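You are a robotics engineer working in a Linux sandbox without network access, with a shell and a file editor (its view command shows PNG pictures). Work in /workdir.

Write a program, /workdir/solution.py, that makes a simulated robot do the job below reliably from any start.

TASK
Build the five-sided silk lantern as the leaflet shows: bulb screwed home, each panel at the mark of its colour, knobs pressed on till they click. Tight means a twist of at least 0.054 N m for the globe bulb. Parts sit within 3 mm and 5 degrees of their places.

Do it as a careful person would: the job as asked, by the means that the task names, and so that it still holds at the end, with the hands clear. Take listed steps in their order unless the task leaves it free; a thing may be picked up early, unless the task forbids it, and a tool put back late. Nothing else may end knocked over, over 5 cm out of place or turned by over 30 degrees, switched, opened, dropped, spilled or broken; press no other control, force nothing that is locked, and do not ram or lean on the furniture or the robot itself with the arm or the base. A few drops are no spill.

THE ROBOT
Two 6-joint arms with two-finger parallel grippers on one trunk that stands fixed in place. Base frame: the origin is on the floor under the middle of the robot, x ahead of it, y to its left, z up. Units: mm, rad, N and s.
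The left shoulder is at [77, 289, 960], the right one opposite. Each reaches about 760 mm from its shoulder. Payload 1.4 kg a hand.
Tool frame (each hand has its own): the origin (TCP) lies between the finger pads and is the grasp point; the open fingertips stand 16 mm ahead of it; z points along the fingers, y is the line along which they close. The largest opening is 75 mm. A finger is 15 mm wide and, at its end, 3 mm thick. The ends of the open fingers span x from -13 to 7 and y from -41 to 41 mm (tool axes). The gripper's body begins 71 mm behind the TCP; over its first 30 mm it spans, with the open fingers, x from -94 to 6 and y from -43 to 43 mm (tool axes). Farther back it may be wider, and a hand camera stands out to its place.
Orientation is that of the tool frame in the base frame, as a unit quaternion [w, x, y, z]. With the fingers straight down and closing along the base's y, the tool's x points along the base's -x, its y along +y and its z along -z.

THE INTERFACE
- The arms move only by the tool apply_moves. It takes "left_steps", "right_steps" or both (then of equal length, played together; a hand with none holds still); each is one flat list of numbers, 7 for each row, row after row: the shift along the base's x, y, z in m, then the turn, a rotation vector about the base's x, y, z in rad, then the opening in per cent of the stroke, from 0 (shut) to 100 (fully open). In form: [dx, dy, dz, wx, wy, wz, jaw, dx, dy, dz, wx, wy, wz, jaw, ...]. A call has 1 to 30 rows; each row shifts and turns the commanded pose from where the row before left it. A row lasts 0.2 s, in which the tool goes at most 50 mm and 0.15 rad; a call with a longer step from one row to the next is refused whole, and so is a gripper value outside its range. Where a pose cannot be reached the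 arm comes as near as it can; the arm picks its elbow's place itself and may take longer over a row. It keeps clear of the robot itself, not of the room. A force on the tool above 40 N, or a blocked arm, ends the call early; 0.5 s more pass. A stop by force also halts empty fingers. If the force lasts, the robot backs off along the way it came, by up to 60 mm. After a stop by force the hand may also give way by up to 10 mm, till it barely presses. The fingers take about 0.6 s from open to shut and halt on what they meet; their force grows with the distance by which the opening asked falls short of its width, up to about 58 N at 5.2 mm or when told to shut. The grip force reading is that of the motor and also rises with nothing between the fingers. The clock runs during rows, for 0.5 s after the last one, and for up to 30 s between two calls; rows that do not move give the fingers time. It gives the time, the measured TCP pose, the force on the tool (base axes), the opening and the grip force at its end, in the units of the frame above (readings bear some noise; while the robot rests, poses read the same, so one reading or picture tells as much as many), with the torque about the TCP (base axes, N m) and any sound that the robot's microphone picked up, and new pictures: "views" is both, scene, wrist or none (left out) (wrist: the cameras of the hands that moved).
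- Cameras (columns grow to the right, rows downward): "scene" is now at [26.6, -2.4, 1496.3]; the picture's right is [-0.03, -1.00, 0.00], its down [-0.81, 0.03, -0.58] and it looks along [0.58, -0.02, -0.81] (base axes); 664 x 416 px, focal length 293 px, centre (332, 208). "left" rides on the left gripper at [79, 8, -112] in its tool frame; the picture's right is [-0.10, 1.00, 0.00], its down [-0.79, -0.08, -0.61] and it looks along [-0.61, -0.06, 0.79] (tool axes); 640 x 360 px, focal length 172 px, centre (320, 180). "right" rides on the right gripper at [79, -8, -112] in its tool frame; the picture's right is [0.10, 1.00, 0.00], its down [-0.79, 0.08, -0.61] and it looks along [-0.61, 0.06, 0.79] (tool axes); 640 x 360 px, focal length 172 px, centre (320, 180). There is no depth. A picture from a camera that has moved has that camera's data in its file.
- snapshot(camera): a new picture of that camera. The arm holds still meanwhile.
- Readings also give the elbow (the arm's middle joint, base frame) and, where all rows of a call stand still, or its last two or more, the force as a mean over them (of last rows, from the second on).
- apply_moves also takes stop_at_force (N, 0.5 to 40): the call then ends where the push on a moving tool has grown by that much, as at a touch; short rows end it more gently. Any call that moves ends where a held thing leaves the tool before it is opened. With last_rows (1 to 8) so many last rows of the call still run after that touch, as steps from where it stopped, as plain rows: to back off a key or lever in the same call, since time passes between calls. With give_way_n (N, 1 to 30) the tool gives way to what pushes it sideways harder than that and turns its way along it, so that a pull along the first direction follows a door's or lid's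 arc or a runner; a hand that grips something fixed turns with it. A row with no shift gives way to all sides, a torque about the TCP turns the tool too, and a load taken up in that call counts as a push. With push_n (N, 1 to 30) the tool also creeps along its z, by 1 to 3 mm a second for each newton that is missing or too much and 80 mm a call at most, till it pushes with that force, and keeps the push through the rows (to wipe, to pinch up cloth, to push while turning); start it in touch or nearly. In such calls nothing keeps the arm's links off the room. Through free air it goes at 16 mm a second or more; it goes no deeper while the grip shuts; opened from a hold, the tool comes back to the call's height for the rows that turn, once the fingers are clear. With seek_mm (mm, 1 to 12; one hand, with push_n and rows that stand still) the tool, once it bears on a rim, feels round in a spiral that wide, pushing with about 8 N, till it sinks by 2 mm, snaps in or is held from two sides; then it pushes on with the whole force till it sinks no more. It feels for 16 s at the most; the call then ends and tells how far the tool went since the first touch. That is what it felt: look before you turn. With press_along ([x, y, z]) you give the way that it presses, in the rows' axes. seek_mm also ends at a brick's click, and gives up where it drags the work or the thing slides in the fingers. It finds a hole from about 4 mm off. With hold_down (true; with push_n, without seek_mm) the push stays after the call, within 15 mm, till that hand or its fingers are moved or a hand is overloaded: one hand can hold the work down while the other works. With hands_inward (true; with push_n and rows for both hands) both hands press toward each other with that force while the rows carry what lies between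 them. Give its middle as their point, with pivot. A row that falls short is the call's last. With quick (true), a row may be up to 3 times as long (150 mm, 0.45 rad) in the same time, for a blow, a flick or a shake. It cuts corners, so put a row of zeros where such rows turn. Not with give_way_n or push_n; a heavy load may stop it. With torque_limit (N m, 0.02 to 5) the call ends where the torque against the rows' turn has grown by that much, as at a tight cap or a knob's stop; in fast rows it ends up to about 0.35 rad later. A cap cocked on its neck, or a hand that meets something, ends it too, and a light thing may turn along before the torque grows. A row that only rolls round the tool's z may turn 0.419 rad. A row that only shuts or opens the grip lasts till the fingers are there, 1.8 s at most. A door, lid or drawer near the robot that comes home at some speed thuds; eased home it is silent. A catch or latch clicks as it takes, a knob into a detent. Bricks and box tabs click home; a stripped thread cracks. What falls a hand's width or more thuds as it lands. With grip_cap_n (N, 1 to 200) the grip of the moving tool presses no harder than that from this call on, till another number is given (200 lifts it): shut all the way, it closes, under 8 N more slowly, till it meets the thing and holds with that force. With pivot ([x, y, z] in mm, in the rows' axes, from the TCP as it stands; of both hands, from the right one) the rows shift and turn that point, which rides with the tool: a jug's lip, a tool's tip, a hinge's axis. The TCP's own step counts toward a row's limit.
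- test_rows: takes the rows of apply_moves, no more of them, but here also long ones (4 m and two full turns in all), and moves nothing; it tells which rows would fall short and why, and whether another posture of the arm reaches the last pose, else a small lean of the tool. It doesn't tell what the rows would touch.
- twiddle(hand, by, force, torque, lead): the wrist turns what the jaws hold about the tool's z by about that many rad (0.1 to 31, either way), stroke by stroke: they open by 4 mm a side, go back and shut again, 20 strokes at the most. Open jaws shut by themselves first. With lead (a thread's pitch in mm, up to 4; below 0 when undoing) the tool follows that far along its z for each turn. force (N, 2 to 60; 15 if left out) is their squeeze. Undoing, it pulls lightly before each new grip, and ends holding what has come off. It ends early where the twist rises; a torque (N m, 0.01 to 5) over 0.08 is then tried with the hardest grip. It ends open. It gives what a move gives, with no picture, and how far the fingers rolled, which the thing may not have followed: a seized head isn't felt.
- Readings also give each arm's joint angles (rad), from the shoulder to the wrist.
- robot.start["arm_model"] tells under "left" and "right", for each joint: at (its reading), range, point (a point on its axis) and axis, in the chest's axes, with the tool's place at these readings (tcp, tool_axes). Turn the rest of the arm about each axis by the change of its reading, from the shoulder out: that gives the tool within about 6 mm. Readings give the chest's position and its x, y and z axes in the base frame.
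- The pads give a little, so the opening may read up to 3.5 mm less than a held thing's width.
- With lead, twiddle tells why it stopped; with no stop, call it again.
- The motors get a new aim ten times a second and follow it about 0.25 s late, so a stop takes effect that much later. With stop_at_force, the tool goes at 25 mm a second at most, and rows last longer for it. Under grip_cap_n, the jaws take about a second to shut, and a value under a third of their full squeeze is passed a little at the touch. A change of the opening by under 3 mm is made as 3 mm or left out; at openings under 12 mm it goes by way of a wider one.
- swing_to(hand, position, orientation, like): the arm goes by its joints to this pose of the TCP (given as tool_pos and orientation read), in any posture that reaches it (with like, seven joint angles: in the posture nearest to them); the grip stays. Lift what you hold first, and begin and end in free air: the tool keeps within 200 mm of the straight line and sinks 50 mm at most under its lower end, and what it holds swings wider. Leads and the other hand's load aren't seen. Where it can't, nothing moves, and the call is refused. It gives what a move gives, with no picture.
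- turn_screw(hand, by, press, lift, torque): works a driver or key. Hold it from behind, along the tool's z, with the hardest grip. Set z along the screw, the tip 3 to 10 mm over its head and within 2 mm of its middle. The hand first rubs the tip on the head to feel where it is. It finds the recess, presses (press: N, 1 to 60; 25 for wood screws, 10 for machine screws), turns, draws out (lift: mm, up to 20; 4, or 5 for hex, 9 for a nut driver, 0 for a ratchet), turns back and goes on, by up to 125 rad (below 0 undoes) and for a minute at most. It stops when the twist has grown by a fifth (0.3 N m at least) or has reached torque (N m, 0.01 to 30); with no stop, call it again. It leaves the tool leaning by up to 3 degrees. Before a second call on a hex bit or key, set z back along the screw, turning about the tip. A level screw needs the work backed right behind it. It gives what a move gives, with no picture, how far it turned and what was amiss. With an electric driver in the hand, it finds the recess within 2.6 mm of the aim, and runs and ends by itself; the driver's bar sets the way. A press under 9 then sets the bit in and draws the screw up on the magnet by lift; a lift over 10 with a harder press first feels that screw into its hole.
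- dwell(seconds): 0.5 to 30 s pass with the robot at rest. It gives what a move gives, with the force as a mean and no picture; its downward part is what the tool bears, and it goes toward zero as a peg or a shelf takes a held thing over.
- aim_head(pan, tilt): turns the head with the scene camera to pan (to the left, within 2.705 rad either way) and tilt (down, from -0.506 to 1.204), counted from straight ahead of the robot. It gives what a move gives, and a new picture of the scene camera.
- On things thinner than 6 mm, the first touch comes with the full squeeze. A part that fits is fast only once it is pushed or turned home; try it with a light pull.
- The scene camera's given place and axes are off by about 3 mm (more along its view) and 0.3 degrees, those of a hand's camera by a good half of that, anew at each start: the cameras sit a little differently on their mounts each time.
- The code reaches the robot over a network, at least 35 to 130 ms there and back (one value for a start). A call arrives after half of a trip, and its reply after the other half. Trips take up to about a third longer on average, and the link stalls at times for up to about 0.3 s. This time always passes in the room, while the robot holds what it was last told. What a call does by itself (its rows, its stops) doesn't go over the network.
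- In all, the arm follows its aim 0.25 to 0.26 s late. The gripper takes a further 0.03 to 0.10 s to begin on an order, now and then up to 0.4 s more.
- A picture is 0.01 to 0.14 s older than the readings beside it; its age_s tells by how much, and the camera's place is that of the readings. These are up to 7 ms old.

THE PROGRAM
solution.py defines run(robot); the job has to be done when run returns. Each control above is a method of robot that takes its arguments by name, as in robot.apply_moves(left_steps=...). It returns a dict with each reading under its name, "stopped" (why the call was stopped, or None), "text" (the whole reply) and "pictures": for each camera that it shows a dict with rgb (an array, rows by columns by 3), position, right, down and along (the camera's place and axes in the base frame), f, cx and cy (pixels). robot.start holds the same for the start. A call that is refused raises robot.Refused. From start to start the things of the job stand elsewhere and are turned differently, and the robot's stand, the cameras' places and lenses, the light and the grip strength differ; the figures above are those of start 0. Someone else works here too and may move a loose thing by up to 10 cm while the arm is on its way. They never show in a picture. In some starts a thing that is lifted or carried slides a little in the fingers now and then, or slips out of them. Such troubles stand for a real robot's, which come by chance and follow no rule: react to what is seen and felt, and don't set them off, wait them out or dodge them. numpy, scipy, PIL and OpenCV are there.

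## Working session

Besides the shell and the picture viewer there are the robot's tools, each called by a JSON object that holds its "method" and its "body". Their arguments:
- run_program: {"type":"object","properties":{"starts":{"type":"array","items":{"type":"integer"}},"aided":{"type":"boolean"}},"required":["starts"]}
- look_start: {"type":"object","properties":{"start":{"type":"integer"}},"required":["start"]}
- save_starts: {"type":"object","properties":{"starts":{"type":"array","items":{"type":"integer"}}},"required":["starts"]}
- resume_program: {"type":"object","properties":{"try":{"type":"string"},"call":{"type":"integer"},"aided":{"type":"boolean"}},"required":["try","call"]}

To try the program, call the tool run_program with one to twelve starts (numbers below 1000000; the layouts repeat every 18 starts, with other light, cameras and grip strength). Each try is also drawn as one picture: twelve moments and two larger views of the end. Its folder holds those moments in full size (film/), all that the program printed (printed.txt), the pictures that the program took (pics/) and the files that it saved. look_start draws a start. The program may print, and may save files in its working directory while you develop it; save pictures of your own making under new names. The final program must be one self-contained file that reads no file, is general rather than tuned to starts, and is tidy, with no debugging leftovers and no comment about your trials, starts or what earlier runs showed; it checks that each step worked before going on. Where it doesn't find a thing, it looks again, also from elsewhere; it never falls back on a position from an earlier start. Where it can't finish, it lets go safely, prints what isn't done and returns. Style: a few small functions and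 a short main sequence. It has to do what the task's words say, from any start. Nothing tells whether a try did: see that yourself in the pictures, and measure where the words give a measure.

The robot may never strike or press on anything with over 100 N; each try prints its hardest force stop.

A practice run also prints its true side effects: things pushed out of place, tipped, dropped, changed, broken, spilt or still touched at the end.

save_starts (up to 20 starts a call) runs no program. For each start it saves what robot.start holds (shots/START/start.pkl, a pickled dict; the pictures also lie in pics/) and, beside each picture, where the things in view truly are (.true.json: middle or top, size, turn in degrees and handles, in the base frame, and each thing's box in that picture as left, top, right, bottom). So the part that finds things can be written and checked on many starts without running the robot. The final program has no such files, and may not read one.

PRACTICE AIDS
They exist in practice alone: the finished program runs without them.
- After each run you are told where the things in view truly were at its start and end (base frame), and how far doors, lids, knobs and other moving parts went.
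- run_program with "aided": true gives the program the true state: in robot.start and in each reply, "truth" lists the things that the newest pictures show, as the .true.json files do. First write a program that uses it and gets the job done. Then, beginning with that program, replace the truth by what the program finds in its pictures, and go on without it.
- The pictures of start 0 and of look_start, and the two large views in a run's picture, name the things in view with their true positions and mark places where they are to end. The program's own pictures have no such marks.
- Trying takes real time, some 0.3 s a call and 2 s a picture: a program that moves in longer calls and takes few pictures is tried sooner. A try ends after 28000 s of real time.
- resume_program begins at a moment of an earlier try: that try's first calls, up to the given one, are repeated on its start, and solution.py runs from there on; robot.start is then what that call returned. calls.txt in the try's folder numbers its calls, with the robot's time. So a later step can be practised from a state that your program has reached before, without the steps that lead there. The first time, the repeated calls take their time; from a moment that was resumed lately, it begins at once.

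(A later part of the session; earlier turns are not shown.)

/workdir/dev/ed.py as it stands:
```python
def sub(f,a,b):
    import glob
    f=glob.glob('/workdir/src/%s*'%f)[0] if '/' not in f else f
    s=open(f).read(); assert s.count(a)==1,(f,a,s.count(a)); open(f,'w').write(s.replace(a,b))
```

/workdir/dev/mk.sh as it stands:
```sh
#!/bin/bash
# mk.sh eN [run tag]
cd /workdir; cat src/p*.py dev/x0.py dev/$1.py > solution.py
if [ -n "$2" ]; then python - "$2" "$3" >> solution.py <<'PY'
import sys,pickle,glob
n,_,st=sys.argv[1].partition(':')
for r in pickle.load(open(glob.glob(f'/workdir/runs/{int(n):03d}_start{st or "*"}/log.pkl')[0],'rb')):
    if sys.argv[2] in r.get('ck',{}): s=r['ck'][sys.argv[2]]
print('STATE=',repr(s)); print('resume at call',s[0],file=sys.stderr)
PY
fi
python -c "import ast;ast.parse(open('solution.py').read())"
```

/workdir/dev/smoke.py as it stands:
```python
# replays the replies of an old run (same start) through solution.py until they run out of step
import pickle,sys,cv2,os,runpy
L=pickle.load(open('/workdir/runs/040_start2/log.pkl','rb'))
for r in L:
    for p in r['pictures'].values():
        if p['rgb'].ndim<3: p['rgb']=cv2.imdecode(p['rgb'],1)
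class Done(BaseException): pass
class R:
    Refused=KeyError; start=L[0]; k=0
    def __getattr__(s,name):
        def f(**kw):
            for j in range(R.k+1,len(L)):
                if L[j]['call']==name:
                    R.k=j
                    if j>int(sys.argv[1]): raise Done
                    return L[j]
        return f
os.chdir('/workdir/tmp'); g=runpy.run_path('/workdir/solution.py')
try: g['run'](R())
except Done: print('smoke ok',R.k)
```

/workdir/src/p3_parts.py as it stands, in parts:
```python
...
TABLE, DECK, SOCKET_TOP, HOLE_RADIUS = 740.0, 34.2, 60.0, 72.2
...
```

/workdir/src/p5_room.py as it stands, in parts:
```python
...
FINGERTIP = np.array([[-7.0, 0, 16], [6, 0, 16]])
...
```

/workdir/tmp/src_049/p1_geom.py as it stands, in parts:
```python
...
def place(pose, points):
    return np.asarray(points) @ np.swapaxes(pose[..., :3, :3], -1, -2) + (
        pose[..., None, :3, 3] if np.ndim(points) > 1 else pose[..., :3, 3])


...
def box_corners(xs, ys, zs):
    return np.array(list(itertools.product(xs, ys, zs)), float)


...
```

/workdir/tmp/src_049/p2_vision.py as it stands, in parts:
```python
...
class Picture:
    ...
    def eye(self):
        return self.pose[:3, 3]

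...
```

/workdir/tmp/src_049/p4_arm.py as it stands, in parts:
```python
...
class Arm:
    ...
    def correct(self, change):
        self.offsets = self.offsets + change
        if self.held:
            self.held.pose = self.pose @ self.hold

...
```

{"method": "run_program", "body": {"starts": [13,4,3], "aided": true}}

```text
start 13: the program ran to its end; ended at 246 s after 128 calls; force stops 0; side effects: none; picture: runs/051_start13/film.png
truly, at the start (base frame, mm): lantern base middle [329.0, -149.0, 770.0], turned 167.0 degrees; grooved post middle [411.0, -312.0, 816.0], turned -171.0 degrees; blue silk panel middle [292.0, -348.0, 801.0], turned -16.0 degrees; grooved post middle [418.0, -356.0, 816.0], turned -171.0 degrees; red silk panel middle [271.0, -422.0, 801.0], turned -16.0 degrees; grooved post middle [425.0, -401.0, 816.0], turned -171.0 degrees; yellow silk panel middle [301.0, -318.0, 801.0], turned -16.0 degrees; grooved post middle [432.0, -445.0, 816.0], turned -171.0 degrees; green silk panel middle [281.0, -388.0, 801.0], turned -16.0 degrees; grooved post middle [439.0, -490.0, 816.0], turned -171.0 degrees; purple silk panel middle [263.0, -452.0, 801.0], turned -16.0 degrees; five-sided crown ring middle [406.0, 133.0, 745.0], turned -104.0 degrees; globe bulb middle [308.0, 312.0, 756.0], turned 84.0 degrees; brass ball knob middle [275.0, 65.0, 750.0], turned -86.0 degrees; brass ball knob middle [258.0, 18.0, 750.0], turned 178.0 degrees; brass ball knob middle [228.0, 93.0, 750.0], turned -87.0 degrees
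truly, at the end (base frame, mm): lantern base middle [329.0, -149.0, 770.0], turned 167.0 degrees; grooved post middle [411.0, -312.0, 816.0], turned -171.0 degrees; blue silk panel middle [292.0, -348.0, 801.0], turned -16.0 degrees; grooved post middle [418.0, -356.0, 816.0], turned -171.0 degrees; red silk panel middle [271.0, -422.0, 801.0], turned -16.0 degrees; grooved post middle [425.0, -401.0, 816.0], turned -171.0 degrees; yellow silk panel middle [301.0, -318.0, 801.0], turned -16.0 degrees; grooved post middle [432.0, -445.0, 816.0], turned -171.0 degrees; green silk panel middle [281.0, -388.0, 801.0], turned -16.0 degrees; grooved post middle [439.0, -490.0, 816.0], turned -171.0 degrees; purple silk panel middle [263.0, -452.0, 801.0], turned -16.0 degrees; five-sided crown ring middle [421.0, 68.0, 745.0], turned -108.0 degrees; globe bulb middle [308.0, 312.0, 756.0], turned 84.0 degrees; brass ball knob middle [276.0, 60.0, 750.0], turned -86.0 degrees; brass ball knob middle [256.0, 17.0, 750.0], turned 177.0 degrees; brass ball knob middle [233.0, -37.0, 750.0], turned -86.0 degrees
31 INJECT [218.7 305.8 850.9]
32   [apply_moves]  heard: thud
Trying again, as injected
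36 sized [212.0 305.0 750.2] [0.0 -0.0 1.0] []
51 INJECT [245.6 132.6 874.5]
52   [apply_moves]  heard: thud
Trying again, as injected
57 sized [240.6 135.5 750.1] [0.0 -0.0 1.0] []
74 INJECT [277.7 54.5 893.4]
75   [apply_moves]  heard: thud
Trying again, as injected
80 sized [272.3 58.4 750.2] [0.0 -0.0 1.0] [([276.0, 60.0, 750.0], 0)]
96 INJECT [258.1 13.2 912.6]
97   [apply_moves]  heard: thud
Trying again, as injected
102 sized [254.7 14.5 750.2] [0.0 -0.0 1.0] [([256.0, 17.0, 750.0], 0)]
Trying again, as no way for the right arm
127 sized [231.6 -37.9 750.2] [0.0 -0.0 1.0] [([233.0, -37.0, 750.0], 0)]

start 4: the program ran to its end; ended at 224 s after 110 calls; force stops 0; side effects: none; picture: runs/051_start4/film.png
truly, at the start (base frame, mm): lantern base middle [488.0, 45.0, 770.0], turned -84.0 degrees; grooved post middle [559.0, -179.0, 816.0], turned -177.0 degrees; blue silk panel middle [408.0, -182.0, 801.0], turned 27.0 degrees; grooved post middle [561.0, -224.0, 816.0], turned -177.0 degrees; red silk panel middle [443.0, -250.0, 801.0], turned 27.0 degrees; grooved post middle [563.0, -269.0, 816.0], turned -177.0 degrees; yellow silk panel middle [394.0, -154.0, 801.0], turned 27.0 degrees; grooved post middle [565.0, -314.0, 816.0], turned -177.0 degrees; green silk panel middle [427.0, -218.0, 801.0], turned 27.0 degrees; grooved post middle [567.0, -359.0, 816.0], turned -177.0 degrees; purple silk panel middle [458.0, -278.0, 801.0], turned 27.0 degrees; five-sided crown ring middle [523.0, 287.0, 745.0], turned 94.0 degrees; globe bulb middle [499.0, 422.0, 756.0], turned -120.0 degrees; brass ball knob middle [323.0, 63.0, 750.0], turned -137.0 degrees; brass ball knob middle [334.0, 126.0, 750.0], turned 153.0 degrees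; brass ball knob middle [299.0, 185.0, 750.0], turned -99.0 degrees
truly, at the end (base frame, mm): lantern base middle [488.0, 45.0, 770.0], turned -84.0 degrees; grooved post middle [559.0, -179.0, 816.0], turned -177.0 degrees; blue silk panel middle [408.0, -182.0, 801.0], turned 27.0 degrees; grooved post middle [561.0, -224.0, 816.0], turned -177.0 degrees; red silk panel middle [443.0, -250.0, 801.0], turned 27.0 degrees; grooved post middle [563.0, -269.0, 816.0], turned -177.0 degrees; yellow silk panel middle [394.0, -154.0, 801.0], turned 27.0 degrees; grooved post middle [565.0, -314.0, 816.0], turned -177.0 degrees; green silk panel middle [427.0, -218.0, 801.0], turned 27.0 degrees; grooved post middle [567.0, -359.0, 816.0], turned -177.0 degrees; purple silk panel middle [458.0, -278.0, 801.0], turned 27.0 degrees; five-sided crown ring middle [523.0, 287.0, 745.0], turned 94.0 degrees; globe bulb middle [499.0, 422.0, 756.0], turned -120.0 degrees; brass ball knob middle [326.0, 60.0, 750.0], turned -137.0 degrees; brass ball knob middle [335.0, 126.0, 750.0], turned 152.0 degrees; brass ball knob middle [307.0, 180.0, 750.0], turned -99.0 degrees
26 INJECT [327.6 59.5 855.0]
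27   [apply_moves]  heard: thud
Trying again, as injected
31 sized [325.2 61.9 750.2] [0.0 -0.0 1.0] [([326.0, 60.0, 750.0], 0)]
Trying again, as the knob is not where it was
45 sized [452.8 490.1 750.2] [0.0 -0.0 1.0] []
59 INJECT [399.5 378.9 894.0]
60   [apply_moves]  heard: thud
Trying again, as injected
64 sized [397.1 379.1 750.2] [-0.0 0.0 1.0] []
80 INJECT [336.2 126.5 916.9]
81   [apply_moves]  heard: thud
Trying again, as injected
86 sized [336.3 127.9 750.2] [0.0 -0.0 1.0] [([335.0, 126.0, 750.0], 0)]
103 INJECT [308.2 181.4 933.8]
104   [apply_moves]  heard: thud
Trying again, as injected
109 sized [303.2 185.7 750.2] [-0.0 -0.0 1.0] [([307.0, 180.0, 750.0], 0)]

start 3: the program ran to its end; ended at 329 s after 163 calls; force stops 0; side effects: none; picture: runs/051_start3/film.png
truly, at the start (base frame, mm): lantern base middle [353.0, -152.0, 770.0], turned -94.0 degrees; grooved post middle [447.0, -340.0, 816.0], turned -179.0 degrees; blue silk panel middle [310.0, -343.0, 801.0], turned 10.0 degrees; grooved post middle [448.0, -385.0, 816.0], turned -179.0 degrees; red silk panel middle [323.0, -419.0, 801.0], turned 10.0 degrees; grooved post middle [448.0, -430.0, 816.0], turned -179.0 degrees; yellow silk panel middle [304.0, -312.0, 801.0], turned 10.0 degrees; grooved post middle [449.0, -475.0, 816.0], turned -179.0 degrees; green silk panel middle [317.0, -383.0, 801.0], turned 10.0 degrees; grooved post middle [450.0, -520.0, 816.0], turned -179.0 degrees; purple silk panel middle [329.0, -450.0, 801.0], turned 10.0 degrees; five-sided crown ring middle [414.0, 128.0, 745.0], turned -86.0 degrees; globe bulb middle [302.0, 276.0, 756.0], turned -57.0 degrees; brass ball knob middle [260.0, 10.0, 750.0], turned -53.0 degrees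; brass ball knob middle [210.0, 63.0, 750.0], turned -30.0 degrees; brass ball knob middle [271.0, 195.0, 750.0], turned -84.0 degrees
truly, at the end (base frame, mm): lantern base middle [353.0, -152.0, 770.0], turned -94.0 degrees; grooved post middle [447.0, -340.0, 816.0], turned -179.0 degrees; blue silk panel middle [310.0, -343.0, 801.0], turned 10.0 degrees; grooved post middle [448.0, -385.0, 816.0], turned -179.0 degrees; red silk panel middle [323.0, -419.0, 801.0], turned 10.0 degrees; grooved post middle [448.0, -430.0, 816.0], turned -179.0 degrees; yellow silk panel middle [304.0, -312.0, 801.0], turned 10.0 degrees; grooved post middle [449.0, -475.0, 816.0], turned -179.0 degrees; green silk panel middle [317.0, -383.0, 801.0], turned 10.0 degrees; grooved post middle [450.0, -520.0, 816.0], turned -179.0 degrees; purple silk panel middle [329.0, -450.0, 801.0], turned 10.0 degrees; five-sided crown ring middle [414.0, 128.0, 745.0], turned -86.0 degrees; globe bulb middle [302.0, 276.0, 756.0], turned -57.0 degrees; brass ball knob middle [200.0, 4.0, 750.0], turned -58.0 degrees; brass ball knob middle [213.0, 56.0, 750.0], turned -31.0 degrees; brass ball knob middle [279.0, 62.0, 750.0], turned 46.0 degrees
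24 INJECT [275.3 193.0 854.4]
25   [apply_moves]  heard: thud
Trying again, as injected
Trying again, as the knob is not where it was
33 sized [312.9 106.4 750.1] [0.2 1.0 0.2] [([315.0, 107.0, 749.0], 81)]
Trying again, as no grasp takes the knob to its place
37 sized [310.5 105.7 750.2] [0.2 1.0 0.2] [([315.0, 107.0, 749.0], 81)]
63 sized [272.7 58.2 750.2] [-0.4 -0.9 0.2] [([282.0, 63.0, 750.0], 81)]
95 sized [271.8 59.5 750.2] [0.0 0.0 1.0] [([279.0, 62.0, 750.0], 0)]
Trying again, as the knob is not where it was
103 sized [193.4 3.4 750.2] [-0.0 -0.0 1.0] [([200.0, 4.0, 750.0], 0)]
117 INJECT [262.9 107.4 894.8]
118   [apply_moves]  heard: thud
Trying again, as injected
122 sized [261.5 108.3 750.2] [0.0 -0.0 1.0] []
136 INJECT [206.0 62.2 914.7]
137   [apply_moves]  heard: thud
Trying again, as injected
141 sized [204.7 60.3 750.1] [-0.0 0.0 1.0] [([213.0, 56.0, 750.0], 0)]
157 INJECT [198.6 260.2 932.9]
Trying again, as injected
162 sized [195.7 262.1 750.2] [0.0 0.0 1.0] []
```

```bash
cd /workdir/dev; awk '$1>=102' ../runs/051_start13/say.txt | cut -c1-220; echo; awk '$1>=31 && $1<=46' ../runs/051_start4/say.txt | cut -c1-220; echo; awk '$1>=33 && $1<=104' ../runs/051_start3/say.txt | cut -c1-220
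```

```text
102     r see knob 31/0.85 [-3.6 -0.4 -1.1 0.0 0.3 -0.1] 
102   size_up [-1.5 -0.3 -0.0 0.0 0.0 60.0]
102 sized [254.7 14.5 750.2] [0.0 -0.0 1.0] [([256.0, 17.0, 750.0], 0)]
102 TAKE knob right cost 0.2 lean 0 0 [225.9 92.4 740.0]
104     r see knob 41/0.98 [1.2 -0.2 0.8 -0.1 0.0 -0.1] 
107     r see knob 41/1.00 [-1.3 0.4 0.5 -0.1 0.1 0.0] 
112   table felt dz -3.0 F [0.4 1.2 -0.5]
113     r see knob 36/0.91 [-1.1 0.2 -0.3 -0.1 -0.0 0.0] 
117   gripped 18.0 [0.2 0.0 2.7 0.0 -0.1 0.0] F [-1.4 -3.0 0.8]
118 NOWAY [63.9 57.1 60.9 68.5 90.4 3.4] [63.9 64.5 12.1 110.0 90.4 3.4] leeway -0.38 [20.9 30.5]
118 SETBACK no way for the right arm ['stand', 'go', 'travel', 'travel']
118 HOLDING knob right cost 0.1 lean 0 0 [223.7 91.9 776.7]
118   gripped 18.0 [-0.0 0.0 0.0 0.0 -0.0 0.0] F [-0.9 -1.1 -0.9]
119     r held knob 30/0.81 [-0.6 0.3 -0.0 -0.0 0.0 0.0] 
121     r held knob 31/0.83 [0.3 0.0 0.0 -0.0 0.0 -0.0] 
127     r see knob 38/0.94 [-1.5 0.2 -5.5 -0.5 0.6 -0.5] 
127   size_up [0.7 2.0 2.4 0.1 0.2 -60.5]
127 sized [231.6 -37.9 750.2] [0.0 -0.0 1.0] [([233.0, -37.0, 750.0], 0)]

31     l see knob 36/0.90 [1.4 -2.9 -2.5 0.2 0.2 -0.0] 
31   size_up [1.4 -1.9 -0.3 0.0 0.0 120.0]
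31 sized [325.2 61.9 750.2] [0.0 -0.0 1.0] [([326.0, 60.0, 750.0], 0)]
31 TAKE knob left cost 0.2 lean 10 10 [449.4 418.2 740.1]
33     l see knob 38/0.95 [3.5 -6.0 -0.2 -0.1 -0.1 -0.3] 
39     l see knob 0/0.00 [0.0 0.0 0.0 0.0 0.0 0.0] BAD
39 SETBACK the knob is not where it was ['stand', 'take', 'close_in', 'approach', 'sight']
43   spot knob [453.1 491.4 740.1] 0.59
45     l see knob 34/0.87 [0.0 -2.6 2.1 0.1 -0.1 -0.1] 
45   size_up [-0.3 -1.3 -0.1 0.0 0.0 0.0]
45 sized [452.8 490.1 750.2] [0.0 -0.0 1.0] []
45 TAKE knob left cost 0.1 lean 0 0 [398.1 378.4 740.1]

33     l see knob 25/0.83 [7.1 -0.8 -1.4 -0.2 -0.5 -0.0] 
33   size_up [1.0 -10.0 8.5 -55.9 66.5 65.5]
33 sized [312.9 106.4 750.1] [0.2 1.0 0.2] [([315.0, 107.0, 749.0], 81)]
33 SETBACK no grasp takes the knob to its place ['stand', 'next_move']
35   spot knob [310.0 106.3 740.0] 0.44
37     l see knob 36/0.92 [0.6 -0.8 -1.5 0.1 0.2 0.5] 
37   size_up [-1.6 -10.5 8.6 -54.4 67.4 63.7]
37 sized [310.5 105.7 750.2] [0.2 1.0 0.2] [([315.0, 107.0, 749.0], 81)]
37 TAKE knob left cost 1.7 lean 30 15 [308.3 95.8 748.6]
39     l see knob 33/0.82 [1.8 1.9 -0.5 0.0 -0.1 0.6] 
42     l see knob 32/0.80 [-0.7 -0.2 -0.3 0.1 -0.0 0.5] 
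49   table felt dz -10.8 F [-0.5 0.1 -1.3]
50     l see knob 20/0.51 [-0.7 4.5 -3.1 0.0 0.5 -0.3] 
53   gripped 16.9 [-0.5 0.0 0.4 0.0 0.0 0.0] F [0.2 -0.7 -0.2]
55     l held knob 21/0.64 [0.0 0.8 0.0 -0.0 0.0 -0.0] 
57     l held knob 18/0.53 [-0.1 -0.0 -0.0 0.0 -0.0 0.0] 
63     l see knob 26/0.79 [6.6 2.3 -4.6 0.5 0.1 -0.2] 
63   size_up [3.3 0.3 -1.3 74.2 144.1 -24.5]
63 sized [272.7 58.2 750.2] [-0.4 -0.9 0.2] [([282.0, 63.0, 750.0], 81)]
63 TAKE knob right cost 1.7 lean 43 40 [276.9 67.3 748.6]
66     r see knob 30/0.91 [4.3 4.3 4.2 0.5 -0.6 -0.1] 
68     r see knob 41/0.95 [-0.5 1.0 -0.5 0.0 -0.0 -0.6] 
77   table felt dz -3.1 F [0.9 0.0 -1.3]
78     r see knob 19/0.95 [0.1 2.1 -3.5 -0.2 0.1 -0.1] 
84   gripped 17.5 [0.6 0.0 1.3 0.0 0.0 0.0] F [-0.9 -3.0 3.1]
86     r held knob 15/0.75 [0.3 -0.3 0.0 0.0 0.0 -0.0] 
88     r held knob 20/0.83 [0.4 0.0 0.0 -0.0 0.0 0.0] 
95     l see knob 31/0.76 [2.8 -2.5 -1.0 -0.2 0.0 0.1] 
95   size_up [1.7 -1.3 -2.5 0.1 -0.5 30.2]
95 sized [271.8 59.5 750.2] [0.0 0.0 1.0] [([279.0, 62.0, 750.0], 0)]
95 TAKE knob left cost 0.1 lean 0 0 [256.1 10.0 740.1]
97     l see knob 0/0.00 [0.0 0.0 0.0 0.0 0.0 0.0] BAD
97 SETBACK the knob is not where it was ['stand', 'take', 'close_in', 'approach', 'sight']
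101   spot knob [195.6 5.2 740.1] 0.66
103     l see knob 36/0.90 [-5.4 -3.2 -0.0 0.0 0.2 -0.3] 
103   size_up [-2.2 -1.8 -0.1 0.0 -0.0 -0.0]
103 sized [193.4 3.4 750.2] [-0.0 -0.0 1.0] [([200.0, 4.0, 750.0], 0)]
103 TAKE knob left cost 0.1 lean 0 0 [259.2 110.9 740.0]
```

```bash
cd /workdir/dev; cat > t.py <<'E'
from ed import sub
sub('p5','''FINGERTIP = np.array([[-7.0, 0, 16], [6, 0, 16]])
''','')
sub('p8','''            arm.correct(np.eye(9)[8] * (TABLE - place(arm.pose, FINGERTIP)[:, 2].min()))
''','''            tips = place(arm.pose, box_corners((-7, 6), (-arm.opening / 2, arm.opening / 2), [16]))
            arm.correct(np.eye(9)[8] * (TABLE - tips[:, 2].min()))
''')
E
python t.py; ./mk.sh e20; OMP_NUM_THREADS=1 python smoke.py 30
```

```text
smoke ok 34
```

{"method": "run_program", "body": {"starts": [36,38,41,44,47,48,50,52], "aided": true}}

```text
start 36: the program ran to its end; ended at 1307 s after 858 calls; force stops 1, the hardest at 40 N; side effects: none; picture: runs/052_start36/film.png
truly, at the start (base frame, mm): lantern base middle [547.0, -46.0, 770.0], turned -94.0 degrees; grooved post middle [610.0, -222.0, 816.0], turned 175.0 degrees; blue silk panel middle [437.0, -288.0, 801.0], turned -10.0 degrees; grooved post middle [606.0, -267.0, 816.0], turned 175.0 degrees; red silk panel middle [424.0, -364.0, 801.0], turned -10.0 degrees; grooved post middle [603.0, -312.0, 816.0], turned 175.0 degrees; yellow silk panel middle [443.0, -257.0, 801.0], turned -10.0 degrees; grooved post middle [599.0, -357.0, 816.0], turned 175.0 degrees; green silk panel middle [430.0, -328.0, 801.0], turned -10.0 degrees; grooved post middle [595.0, -402.0, 816.0], turned 175.0 degrees; purple silk panel middle [418.0, -395.0, 801.0], turned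 -10.0 degrees; five-sided crown ring middle [580.0, 177.0, 745.0], turned -89.0 degrees; globe bulb middle [564.0, 357.0, 756.0], turned 150.0 degrees; brass ball knob middle [360.0, 29.0, 750.0], turned -43.0 degrees; brass ball knob middle [457.0, 170.0, 750.0], turned -114.0 degrees; brass ball knob middle [379.0, 136.0, 750.0], turned -147.0 degrees
truly, at the end (base frame, mm): lantern base middle [438.0, -71.0, 770.0], turned -76.0 degrees; grooved post middle [498.0, -56.0, 832.0], turned 14.0 degrees; blue silk panel middle [465.0, -28.0, 829.0], turned 140.0 degrees; grooved post middle [433.0, -2.0, 832.0], turned 86.0 degrees; red silk panel middle [398.0, -24.0, 829.0], turned 32.0 degrees; grooved post middle [467.0, -134.0, 832.0], turned -58.0 degrees; yellow silk panel middle [372.0, -89.0, 829.0], turned 104.0 degrees; grooved post middle [361.0, -47.0, 832.0], turned 159.0 degrees; green silk panel middle [425.0, -132.0, 829.0], turned -4.0 degrees; grooved post middle [382.0, -129.0, 832.0], turned -130.0 degrees; purple silk panel middle [482.0, -94.0, 829.0], turned 69.0 degrees; five-sided crown ring middle [433.0, -81.0, 890.0], turned -148.0 degrees; globe bulb middle [428.0, -74.0, 818.0], turned 109.0 degrees; brass ball knob middle [498.0, -56.0, 905.0], turned -20.0 degrees; brass ball knob middle [382.0, -129.0, 905.0], turned -165.0 degrees; brass ball knob middle [467.0, -134.0, 905.0], turned -169.0 degrees
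502   [apply_moves] stopped in row 3 (right hand): the force on the tool passed its limit at 40 N (the readings are from after the stop); the commanded pose is now the measured one stopped in row 3 (r
Trying again, as the right arm was stopped: stopped in row 3 (right hand): the force on the tool passed its limit at 40 N (the readings are from after the stop); the c
689   [apply_moves]  heard: snap
733   [apply_moves]  heard: snap
769   [apply_moves]  heard: snap
808   [apply_moves]  heard: snap
854   [apply_moves]  heard: snap
The lantern is built.

start 38: the program ran to its end; ended at 229 s after 102 calls; force stops 0; side effects: ln bulb is still touched; picture: runs/052_start38/film.png
truly, at the start (base frame, mm): lantern base middle [385.0, -187.0, 770.0], turned -173.0 degrees; grooved post middle [513.0, -349.0, 816.0], turned 180.0 degrees; blue silk panel middle [376.0, -417.0, 801.0], turned 1.0 degrees; grooved post middle [513.0, -394.0, 816.0], turned 180.0 degrees; red silk panel middle [377.0, -494.0, 801.0], turned 1.0 degrees; grooved post middle [512.0, -439.0, 816.0], turned 180.0 degrees; yellow silk panel middle [375.0, -386.0, 801.0], turned 1.0 degrees; grooved post middle [512.0, -484.0, 816.0], turned 180.0 degrees; green silk panel middle [376.0, -458.0, 801.0], turned 1.0 degrees; grooved post middle [512.0, -529.0, 816.0], turned 180.0 degrees; purple silk panel middle [378.0, -525.0, 801.0], turned 1.0 degrees; five-sided crown ring middle [462.0, 75.0, 745.0], turned -90.0 degrees; globe bulb middle [445.0, 250.0, 756.0], turned 75.0 degrees; brass ball knob middle [333.0, 23.0, 750.0], turned 107.0 degrees; brass ball knob middle [319.0, -32.0, 750.0], turned -75.0 degrees; brass ball knob middle [276.0, 38.0, 750.0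], turned -139.0 degrees
truly, at the end (base frame, mm): lantern base middle [415.0, -207.0, 770.0], turned -125.0 degrees; grooved post middle [513.0, -349.0, 816.0], turned 180.0 degrees; blue silk panel middle [376.0, -417.0, 801.0], turned 1.0 degrees; grooved post middle [513.0, -394.0, 816.0], turned 180.0 degrees; red silk panel middle [377.0, -494.0, 801.0], turned 1.0 degrees; grooved post middle [512.0, -439.0, 816.0], turned 180.0 degrees; yellow silk panel middle [375.0, -386.0, 801.0], turned 1.0 degrees; grooved post middle [512.0, -484.0, 816.0], turned 180.0 degrees; green silk panel middle [376.0, -458.0, 801.0], turned 1.0 degrees; grooved post middle [512.0, -529.0, 816.0], turned 180.0 degrees; purple silk panel middle [378.0, -525.0, 801.0], turned 1.0 degrees; five-sided crown ring middle [462.0, 75.0, 745.0], turned -90.0 degrees; globe bulb middle [129.0, -28.0, 155.0], turned 119.0 degrees; brass ball knob middle [333.0, 23.0, 750.0], turned 107.0 degrees; brass ball knob middle [274.0, 95.0, 750.0], turned 180.0 degrees; brass ball knob middle [276.0, 38.0, 750.0], turned -139.0 degrees
Trying again, as the base is not where it was
97   [apply_moves]  heard: thud
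Trying again, as no way for the left arm
Trying again, as no way for the left arm
Trying again, as no way for the left arm
Trying again, as no way for the left arm
Trying again, as no way for the left arm
Trying again, as no way for the left arm
Trying again, as no way for the left arm
Trying again, as no way for the left arm
Trying again, as no way for the left arm
Trying again, as no way for the left arm
Giving up, as no way for the left arm. Not done: screwing in the bulb, setting the posts, setting the panels, setting the ring, pressing on the knobs.

start 41: the program ran to its end; ended at 1180 s after 721 calls; force stops 0; side effects: none; picture: runs/052_start41/film.png
truly, at the start (base frame, mm): lantern base middle [383.0, -102.0, 770.0], turned 89.0 degrees; grooved post middle [487.0, -286.0, 816.0], turned -172.0 degrees; blue silk panel middle [325.0, -359.0, 801.0], turned 5.0 degrees; grooved post middle [493.0, -331.0, 816.0], turned -172.0 degrees; red silk panel middle [331.0, -435.0, 801.0], turned 5.0 degrees; grooved post middle [500.0, -375.0, 816.0], turned -172.0 degrees; yellow silk panel middle [322.0, -328.0, 801.0], turned 5.0 degrees; grooved post middle [506.0, -420.0, 816.0], turned -172.0 degrees; green silk panel middle [328.0, -400.0, 801.0], turned 5.0 degrees; grooved post middle [512.0, -465.0, 816.0], turned -172.0 degrees; purple silk panel middle [334.0, -467.0, 801.0], turned 5.0 degrees; five-sided crown ring middle [459.0, 109.0, 745.0], turned -90.0 degrees; globe bulb middle [456.0, 291.0, 756.0], turned -93.0 degrees; brass ball knob middle [271.0, 33.0, 750.0], turned -7.0 degrees; brass ball knob middle [341.0, 55.0, 750.0], turned 126.0 degrees; brass ball knob middle [344.0, 112.0, 750.0], turned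 -35.0 degrees
truly, at the end (base frame, mm): lantern base middle [348.0, -116.0, 770.0], turned 95.0 degrees; grooved post middle [412.0, -68.0, 832.0], turned 41.0 degrees; blue silk panel middle [314.0, -154.0, 829.0], turned -49.0 degrees; grooved post middle [420.0, -152.0, 832.0], turned -31.0 degrees; red silk panel middle [380.0, -169.0, 829.0], turned 23.0 degrees; grooved post middle [330.0, -49.0, 832.0], turned 113.0 degrees; yellow silk panel middle [416.0, -111.0, 829.0], turned 95.0 degrees; grooved post middle [342.0, -186.0, 832.0], turned -103.0 degrees; green silk panel middle [372.0, -59.0, 829.0], turned -14.0 degrees; grooved post middle [287.0, -122.0, 832.0], turned -175.0 degrees; purple silk panel middle [309.0, -86.0, 829.0], turned 59.0 degrees; five-sided crown ring middle [365.0, -109.0, 890.0], turned -49.0 degrees; globe bulb middle [358.0, -115.0, 818.0], turned 116.0 degrees; brass ball knob middle [412.0, -69.0, 905.0], turned -50.0 degrees; brass ball knob middle [342.0, -186.0, 905.0], turned 100.0 degrees; brass ball knob middle [287.0, -122.0, 905.0], turned -48.0 degrees
576   [apply_moves]  heard: snap
614   [apply_moves]  heard: snap
646   [apply_moves]  heard: snap
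682   [apply_moves]  heard: snap
717   [apply_moves]  heard: snap
The lantern is built.

start 44: the program ran to its end; ended at 1273 s after 747 calls; force stops 0; side effects: none; picture: runs/052_start44/film.png
truly, at the start (base frame, mm): lantern base middle [394.0, -98.0, 770.0], turned -91.0 degrees; grooved post middle [445.0, -245.0, 816.0], turned 176.0 degrees; blue silk panel middle [311.0, -389.0, 801.0], turned 2.0 degrees; grooved post middle [442.0, -290.0, 816.0], turned 176.0 degrees; red silk panel middle [313.0, -466.0, 801.0], turned 2.0 degrees; grooved post middle [439.0, -335.0, 816.0], turned 176.0 degrees; yellow silk panel middle [310.0, -358.0, 801.0], turned 2.0 degrees; grooved post middle [436.0, -380.0, 816.0], turned 176.0 degrees; green silk panel middle [312.0, -430.0, 801.0], turned 2.0 degrees; grooved post middle [433.0, -425.0, 816.0], turned 176.0 degrees; purple silk panel middle [314.0, -497.0, 801.0], turned 2.0 degrees; five-sided crown ring middle [397.0, 122.0, 745.0], turned -92.0 degrees; globe bulb middle [288.0, 293.0, 757.0], turned -65.0 degrees; brass ball knob middle [253.0, -88.0, 750.0], turned 9.0 degrees; brass ball knob middle [251.0, -25.0, 750.0], turned -175.0 degrees; brass ball knob middle [242.0, 73.0, 750.0], turned -83.0 degrees
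truly, at the end (base frame, mm): lantern base middle [366.0, -137.0, 770.0], turned -129.0 degrees; grooved post middle [418.0, -91.0, 832.0], turned 33.0 degrees; blue silk panel middle [416.0, -133.0, 829.0], turned 88.0 degrees; grooved post middle [414.0, -175.0, 832.0], turned -40.0 degrees; red silk panel middle [378.0, -76.0, 829.0], turned -21.0 degrees; grooved post middle [339.0, -61.0, 832.0], turned 105.0 degrees; yellow silk panel middle [313.0, -94.0, 829.0], turned 51.0 degrees; grooved post middle [333.0, -197.0, 832.0], turned -111.0 degrees; green silk panel middle [309.0, -161.0, 829.0], turned -57.0 degrees; grooved post middle [286.0, -127.0, 832.0], turned 177.0 degrees; purple silk panel middle [373.0, -187.0, 829.0], turned 15.0 degrees; five-sided crown ring middle [366.0, -126.0, 890.0], turned -57.0 degrees; globe bulb middle [358.0, -130.0, 818.0], turned 21.0 degrees; brass ball knob middle [286.0, -127.0, 905.0], turned 93.0 degrees; brass ball knob middle [418.0, -91.0, 905.0], turned 27.0 degrees; brass ball knob middle [414.0, -175.0, 905.0], turned 136.0 degrees
605   [apply_moves]  heard: snap
643   [apply_moves]  heard: snap
678   [apply_moves]  heard: snap
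710   [apply_moves]  heard: snap
743   [apply_moves]  heard: snap
The lantern is built.

start 47: the program ran to its end; ended at 1210 s after 771 calls; force stops 0; side effects: none; picture: runs/052_start47/film.png
truly, at the start (base frame, mm): lantern base middle [490.0, -120.0, 770.0], turned -90.0 degrees; grooved post middle [549.0, -274.0, 816.0], turned 176.0 degrees; blue silk panel middle [339.0, -306.0, 801.0], turned 7.0 degrees; grooved post middle [546.0, -319.0, 816.0], turned 176.0 degrees; red silk panel middle [348.0, -382.0, 801.0], turned 7.0 degrees; grooved post middle [542.0, -364.0, 816.0], turned 176.0 degrees; yellow silk panel middle [335.0, -275.0, 801.0], turned 7.0 degrees; grooved post middle [539.0, -408.0, 816.0], turned 176.0 degrees; green silk panel middle [344.0, -347.0, 801.0], turned 7.0 degrees; grooved post middle [535.0, -453.0, 816.0], turned 176.0 degrees; purple silk panel middle [352.0, -414.0, 801.0], turned 7.0 degrees; five-sided crown ring middle [502.0, 89.0, 745.0], turned 178.0 degrees; globe bulb middle [537.0, 308.0, 756.0], turned 112.0 degrees; brass ball knob middle [367.0, 10.0, 750.0], turned 1.0 degrees; brass ball knob middle [327.0, -55.0, 750.0], turned -90.0 degrees; brass ball knob middle [347.0, 77.0, 750.0], turned 73.0 degrees
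truly, at the end (base frame, mm): lantern base middle [415.0, -138.0, 770.0], turned -74.0 degrees; grooved post middle [474.0, -121.0, 832.0], turned 15.0 degrees; blue silk panel middle [440.0, -95.0, 829.0], turned -38.0 degrees; grooved post middle [407.0, -69.0, 832.0], turned 88.0 degrees; red silk panel middle [372.0, -93.0, 829.0], turned 34.0 degrees; grooved post middle [446.0, -201.0, 832.0], turned -56.0 degrees; yellow silk panel middle [349.0, -157.0, 829.0], turned 106.0 degrees; grooved post middle [337.0, -116.0, 832.0], turned 161.0 degrees; green silk panel middle [403.0, -200.0, 829.0], turned -2.0 degrees; grooved post middle [361.0, -198.0, 832.0], turned -127.0 degrees; purple silk panel middle [460.0, -161.0, 829.0], turned 71.0 degrees; five-sided crown ring middle [399.0, -148.0, 890.0], turned 142.0 degrees; globe bulb middle [405.0, -141.0, 818.0], turned 170.0 degrees; brass ball knob middle [473.0, -121.0, 905.0], turned -4.0 degrees; brass ball knob middle [407.0, -69.0, 905.0], turned 100.0 degrees; brass ball knob middle [446.0, -201.0, 905.0], turned 24.0 degrees
604   [apply_moves]  heard: snap
647   [apply_moves]  heard: snap
693   [apply_moves]  heard: snap
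731   [apply_moves]  heard: snap
767   [apply_moves]  heard: snap
The lantern is built.

start 48: the program ran to its end; ended at 1505 s after 887 calls; force stops 0; side effects: none; picture: runs/052_start48/film.png
truly, at the start (base frame, mm): lantern base middle [347.0, 73.0, 770.0], turned 2.0 degrees; grooved post middle [425.0, -71.0, 816.0], turned -172.0 degrees; blue silk panel middle [296.0, -148.0, 801.0], turned 14.0 degrees; grooved post middle [432.0, -116.0, 816.0], turned -172.0 degrees; red silk panel middle [315.0, -222.0, 801.0], turned 14.0 degrees; grooved post middle [438.0, -160.0, 816.0], turned -172.0 degrees; yellow silk panel middle [289.0, -118.0, 801.0], turned 14.0 degrees; grooved post middle [445.0, -205.0, 816.0], turned -172.0 degrees; green silk panel middle [306.0, -187.0, 801.0], turned 14.0 degrees; grooved post middle [451.0, -250.0, 816.0], turned -172.0 degrees; purple silk panel middle [323.0, -253.0, 801.0], turned 14.0 degrees; five-sided crown ring middle [391.0, 306.0, 745.0], turned -179.0 degrees; globe bulb middle [450.0, 468.0, 756.0], turned -29.0 degrees; brass ball knob middle [203.0, 133.0, 750.0], turned 167.0 degrees; brass ball knob middle [241.0, 238.0, 750.0], turned -89.0 degrees; brass ball knob middle [193.0, 228.0, 750.0], turned -155.0 degrees
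truly, at the end (base frame, mm): lantern base middle [291.0, 36.0, 770.0], turned 28.0 degrees; grooved post middle [346.0, 79.0, 832.0], turned 46.0 degrees; blue silk panel middle [243.0, 53.0, 829.0], turned 64.0 degrees; grooved post middle [262.0, 91.0, 832.0], turned 118.0 degrees; red silk panel middle [256.0, -16.0, 829.0], turned 136.0 degrees; grooved post middle [360.0, -4.0, 832.0], turned -26.0 degrees; yellow silk panel middle [322.0, -25.0, 829.0], turned 28.0 degrees; grooved post middle [225.0, 15.0, 832.0], turned -170.0 degrees; green silk panel middle [353.0, 37.0, 829.0], turned 100.0 degrees; grooved post middle [286.0, -45.0, 832.0], turned -98.0 degrees; purple silk panel middle [304.0, 85.0, 829.0], turned -8.0 degrees; five-sided crown ring middle [287.0, 25.0, 890.0], turned 100.0 degrees; globe bulb middle [296.0, 27.0, 818.0], turned 108.0 degrees; brass ball knob middle [346.0, 79.0, 905.0], turned 149.0 degrees; brass ball knob middle [360.0, -4.0, 905.0], turned 159.0 degrees; brass ball knob middle [193.0, 228.0, 750.0], turned -155.0 degrees
Trying again, as the bulb has turned in the fingers
Trying again, as the bulb has turned in the fingers
Trying again, as the bulb has turned in the fingers
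656   [apply_moves]  heard: snap
691   [apply_moves]  heard: snap
722   [apply_moves]  heard: snap
741   [apply_moves] stopped in row 10 (left hand): the held thing left the tool; the commanded pose is now the measured one heard: thud stopped in row 10 (left hand): the held thing left the tool; the
Trying again, as the left arm was stopped: stopped in row 10 (left hand): the held thing left the tool; the commanded pose is now the measured one
Trying again, as the knob is not where it was
Trying again, as the knob is not where it was
779   [apply_moves] stopped in row 11 (left hand): the held thing left the tool; the commanded pose is now the measured one stopped in row 11 (left hand): the held thing left the tool; the commanded p
Trying again, as the left arm was stopped: stopped in row 11 (left hand): the held thing left the tool; the commanded pose is now the measured one
Trying again, as the knob is not where it was
858   [apply_moves]  heard: snap
Trying again, as the knob is not where it was
869   [apply_moves]  left hand out of reach, approached as far as the arm can: row 15 (row 15: the arm would meet the other arm; short by 7.0 mm and 0.017 rad)
Trying again, as the left arm was stopped: out of reach
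Trying again, as no way for the left arm
Trying again, as no way for the left arm
Trying again, as no way for the left arm
Trying again, as no way for the left arm
Trying again, as no way for the left arm
Trying again, as no way for the left arm
Trying again, as no way for the left arm
Trying again, as no way for the left arm
Trying again, as no way for the left arm
Giving up, as no way for the left arm. Not done: pressing on the knobs.

start 50: the program ran to its end; ended at 1289 s after 780 calls; force stops 0; side effects: none; picture: runs/052_start50/film.png
truly, at the start (base frame, mm): lantern base middle [431.0, -105.0, 770.0], turned -94.0 degrees; grooved post middle [471.0, -295.0, 816.0], turned -171.0 degrees; blue silk panel middle [335.0, -298.0, 801.0], turned 4.0 degrees; grooved post middle [478.0, -339.0, 816.0], turned -171.0 degrees; red silk panel middle [340.0, -375.0, 801.0], turned 4.0 degrees; grooved post middle [485.0, -383.0, 816.0], turned -171.0 degrees; yellow silk panel middle [333.0, -267.0, 801.0], turned 4.0 degrees; grooved post middle [492.0, -428.0, 816.0], turned -171.0 degrees; green silk panel middle [338.0, -339.0, 801.0], turned 4.0 degrees; grooved post middle [499.0, -472.0, 816.0], turned -171.0 degrees; purple silk panel middle [342.0, -406.0, 801.0], turned 4.0 degrees; five-sided crown ring middle [456.0, 196.0, 745.0], turned -86.0 degrees; globe bulb middle [316.0, 399.0, 756.0], turned 156.0 degrees; brass ball knob middle [290.0, 62.0, 750.0], turned 74.0 degrees; brass ball knob middle [239.0, 60.0, 750.0], turned -66.0 degrees; brass ball knob middle [321.0, 119.0, 750.0], turned 175.0 degrees
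truly, at the end (base frame, mm): lantern base middle [371.0, -121.0, 770.0], turned -74.0 degrees; grooved post middle [430.0, -104.0, 832.0], turned 16.0 degrees; blue silk panel middle [397.0, -77.0, 829.0], turned -38.0 degrees; grooved post middle [363.0, -52.0, 832.0], turned 88.0 degrees; red silk panel middle [328.0, -76.0, 829.0], turned 34.0 degrees; grooved post middle [402.0, -183.0, 832.0], turned -56.0 degrees; yellow silk panel middle [306.0, -141.0, 829.0], turned 106.0 degrees; grooved post middle [294.0, -100.0, 832.0], turned 160.0 degrees; green silk panel middle [359.0, -182.0, 829.0], turned -2.0 degrees; grooved post middle [317.0, -181.0, 832.0], turned -128.0 degrees; purple silk panel middle [416.0, -143.0, 829.0], turned 71.0 degrees; five-sided crown ring middle [370.0, -121.0, 890.0], turned -73.0 degrees; globe bulb middle [362.0, -124.0, 818.0], turned 86.0 degrees; brass ball knob middle [402.0, -183.0, 905.0], turned -15.0 degrees; brass ball knob middle [430.0, -104.0, 905.0], turned -110.0 degrees; brass ball knob middle [317.0, -181.0, 905.0], turned -161.0 degrees
495   [apply_moves] stopped in row 5 (left hand): the held thing left the tool; the commanded pose is now the measured one stopped in row 5 (left hand): the held thing left the tool; the commanded pos
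Trying again, as the left arm was stopped: stopped in row 5 (left hand): the held thing left the tool; the commanded pose is now the measured one
Trying again, as the ring is not where it was
568   [apply_moves]  heard: snap
617   [apply_moves]  heard: snap
641   [apply_moves] stopped in row 7 (right hand): the held thing left the tool; the commanded pose is now the measured one heard: thud stopped in row 7 (right hand): the held thing left the tool; the
Trying again, as the right arm was stopped: stopped in row 7 (right hand): the held thing left the tool; the commanded pose is now the measured one
Trying again, as the knob is not where it was
706   [apply_moves]  heard: snap
739   [apply_moves]  heard: snap
776   [apply_moves]  heard: snap
The lantern is built.

start 52: the program ran to its end; ended at 1329 s after 829 calls; force stops 0; side effects: none; picture: runs/052_start52/film.png
truly, at the start (base frame, mm): lantern base middle [426.0, -31.0, 770.0], turned -88.0 degrees; grooved post middle [545.0, -253.0, 816.0], turned -177.0 degrees; blue silk panel middle [369.0, -272.0, 801.0], turned 6.0 degrees; grooved post middle [547.0, -298.0, 816.0], turned -177.0 degrees; red silk panel middle [377.0, -348.0, 801.0], turned 6.0 degrees; grooved post middle [550.0, -343.0, 816.0], turned -177.0 degrees; yellow silk panel middle [366.0, -240.0, 801.0], turned 6.0 degrees; grooved post middle [552.0, -388.0, 816.0], turned -177.0 degrees; green silk panel middle [373.0, -312.0, 801.0], turned 6.0 degrees; grooved post middle [554.0, -433.0, 816.0], turned -177.0 degrees; purple silk panel middle [381.0, -379.0, 801.0], turned 6.0 degrees; five-sided crown ring middle [512.0, 179.0, 745.0], turned -89.0 degrees; globe bulb middle [548.0, 346.0, 756.0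], turned 94.0 degrees; brass ball knob middle [370.0, 132.0, 750.0], turned -56.0 degrees; brass ball knob middle [390.0, 190.0, 750.0], turned 63.0 degrees; brass ball knob middle [328.0, 142.0, 750.0], turned 79.0 degrees
truly, at the end (base frame, mm): lantern base middle [394.0, -91.0, 770.0], turned -67.0 degrees; grooved post middle [452.0, -67.0, 832.0], turned 22.0 degrees; blue silk panel middle [416.0, -45.0, 829.0], turned -32.0 degrees; grooved post middle [379.0, -23.0, 832.0], turned 95.0 degrees; red silk panel middle [347.0, -50.0, 829.0], turned 40.0 degrees; grooved post middle [431.0, -150.0, 832.0], turned -50.0 degrees; yellow silk panel middle [331.0, -118.0, 829.0], turned 112.0 degrees; grooved post middle [315.0, -78.0, 832.0], turned 167.0 degrees; green silk panel middle [389.0, -153.0, 829.0], turned 5.0 degrees; grooved post middle [347.0, -157.0, 832.0], turned -122.0 degrees; purple silk panel middle [442.0, -109.0, 829.0], turned 76.0 degrees; five-sided crown ring middle [391.0, -102.0, 890.0], turned -139.0 degrees; globe bulb middle [385.0, -95.0, 818.0], turned -143.0 degrees; brass ball knob middle [347.0, -157.0, 905.0], turned -93.0 degrees; brass ball knob middle [452.0, -67.0, 905.0], turned 100.0 degrees; brass ball knob middle [431.0, -150.0, 905.0], turned -166.0 degrees
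629   [apply_moves]  heard: snap
666   [apply_moves]  heard: snap
702   [apply_moves]  heard: snap
744   [apply_moves]  heard: snap
Trying again, as the knob is not home
825   [apply_moves]  heard: snap
The lantern is built.
```

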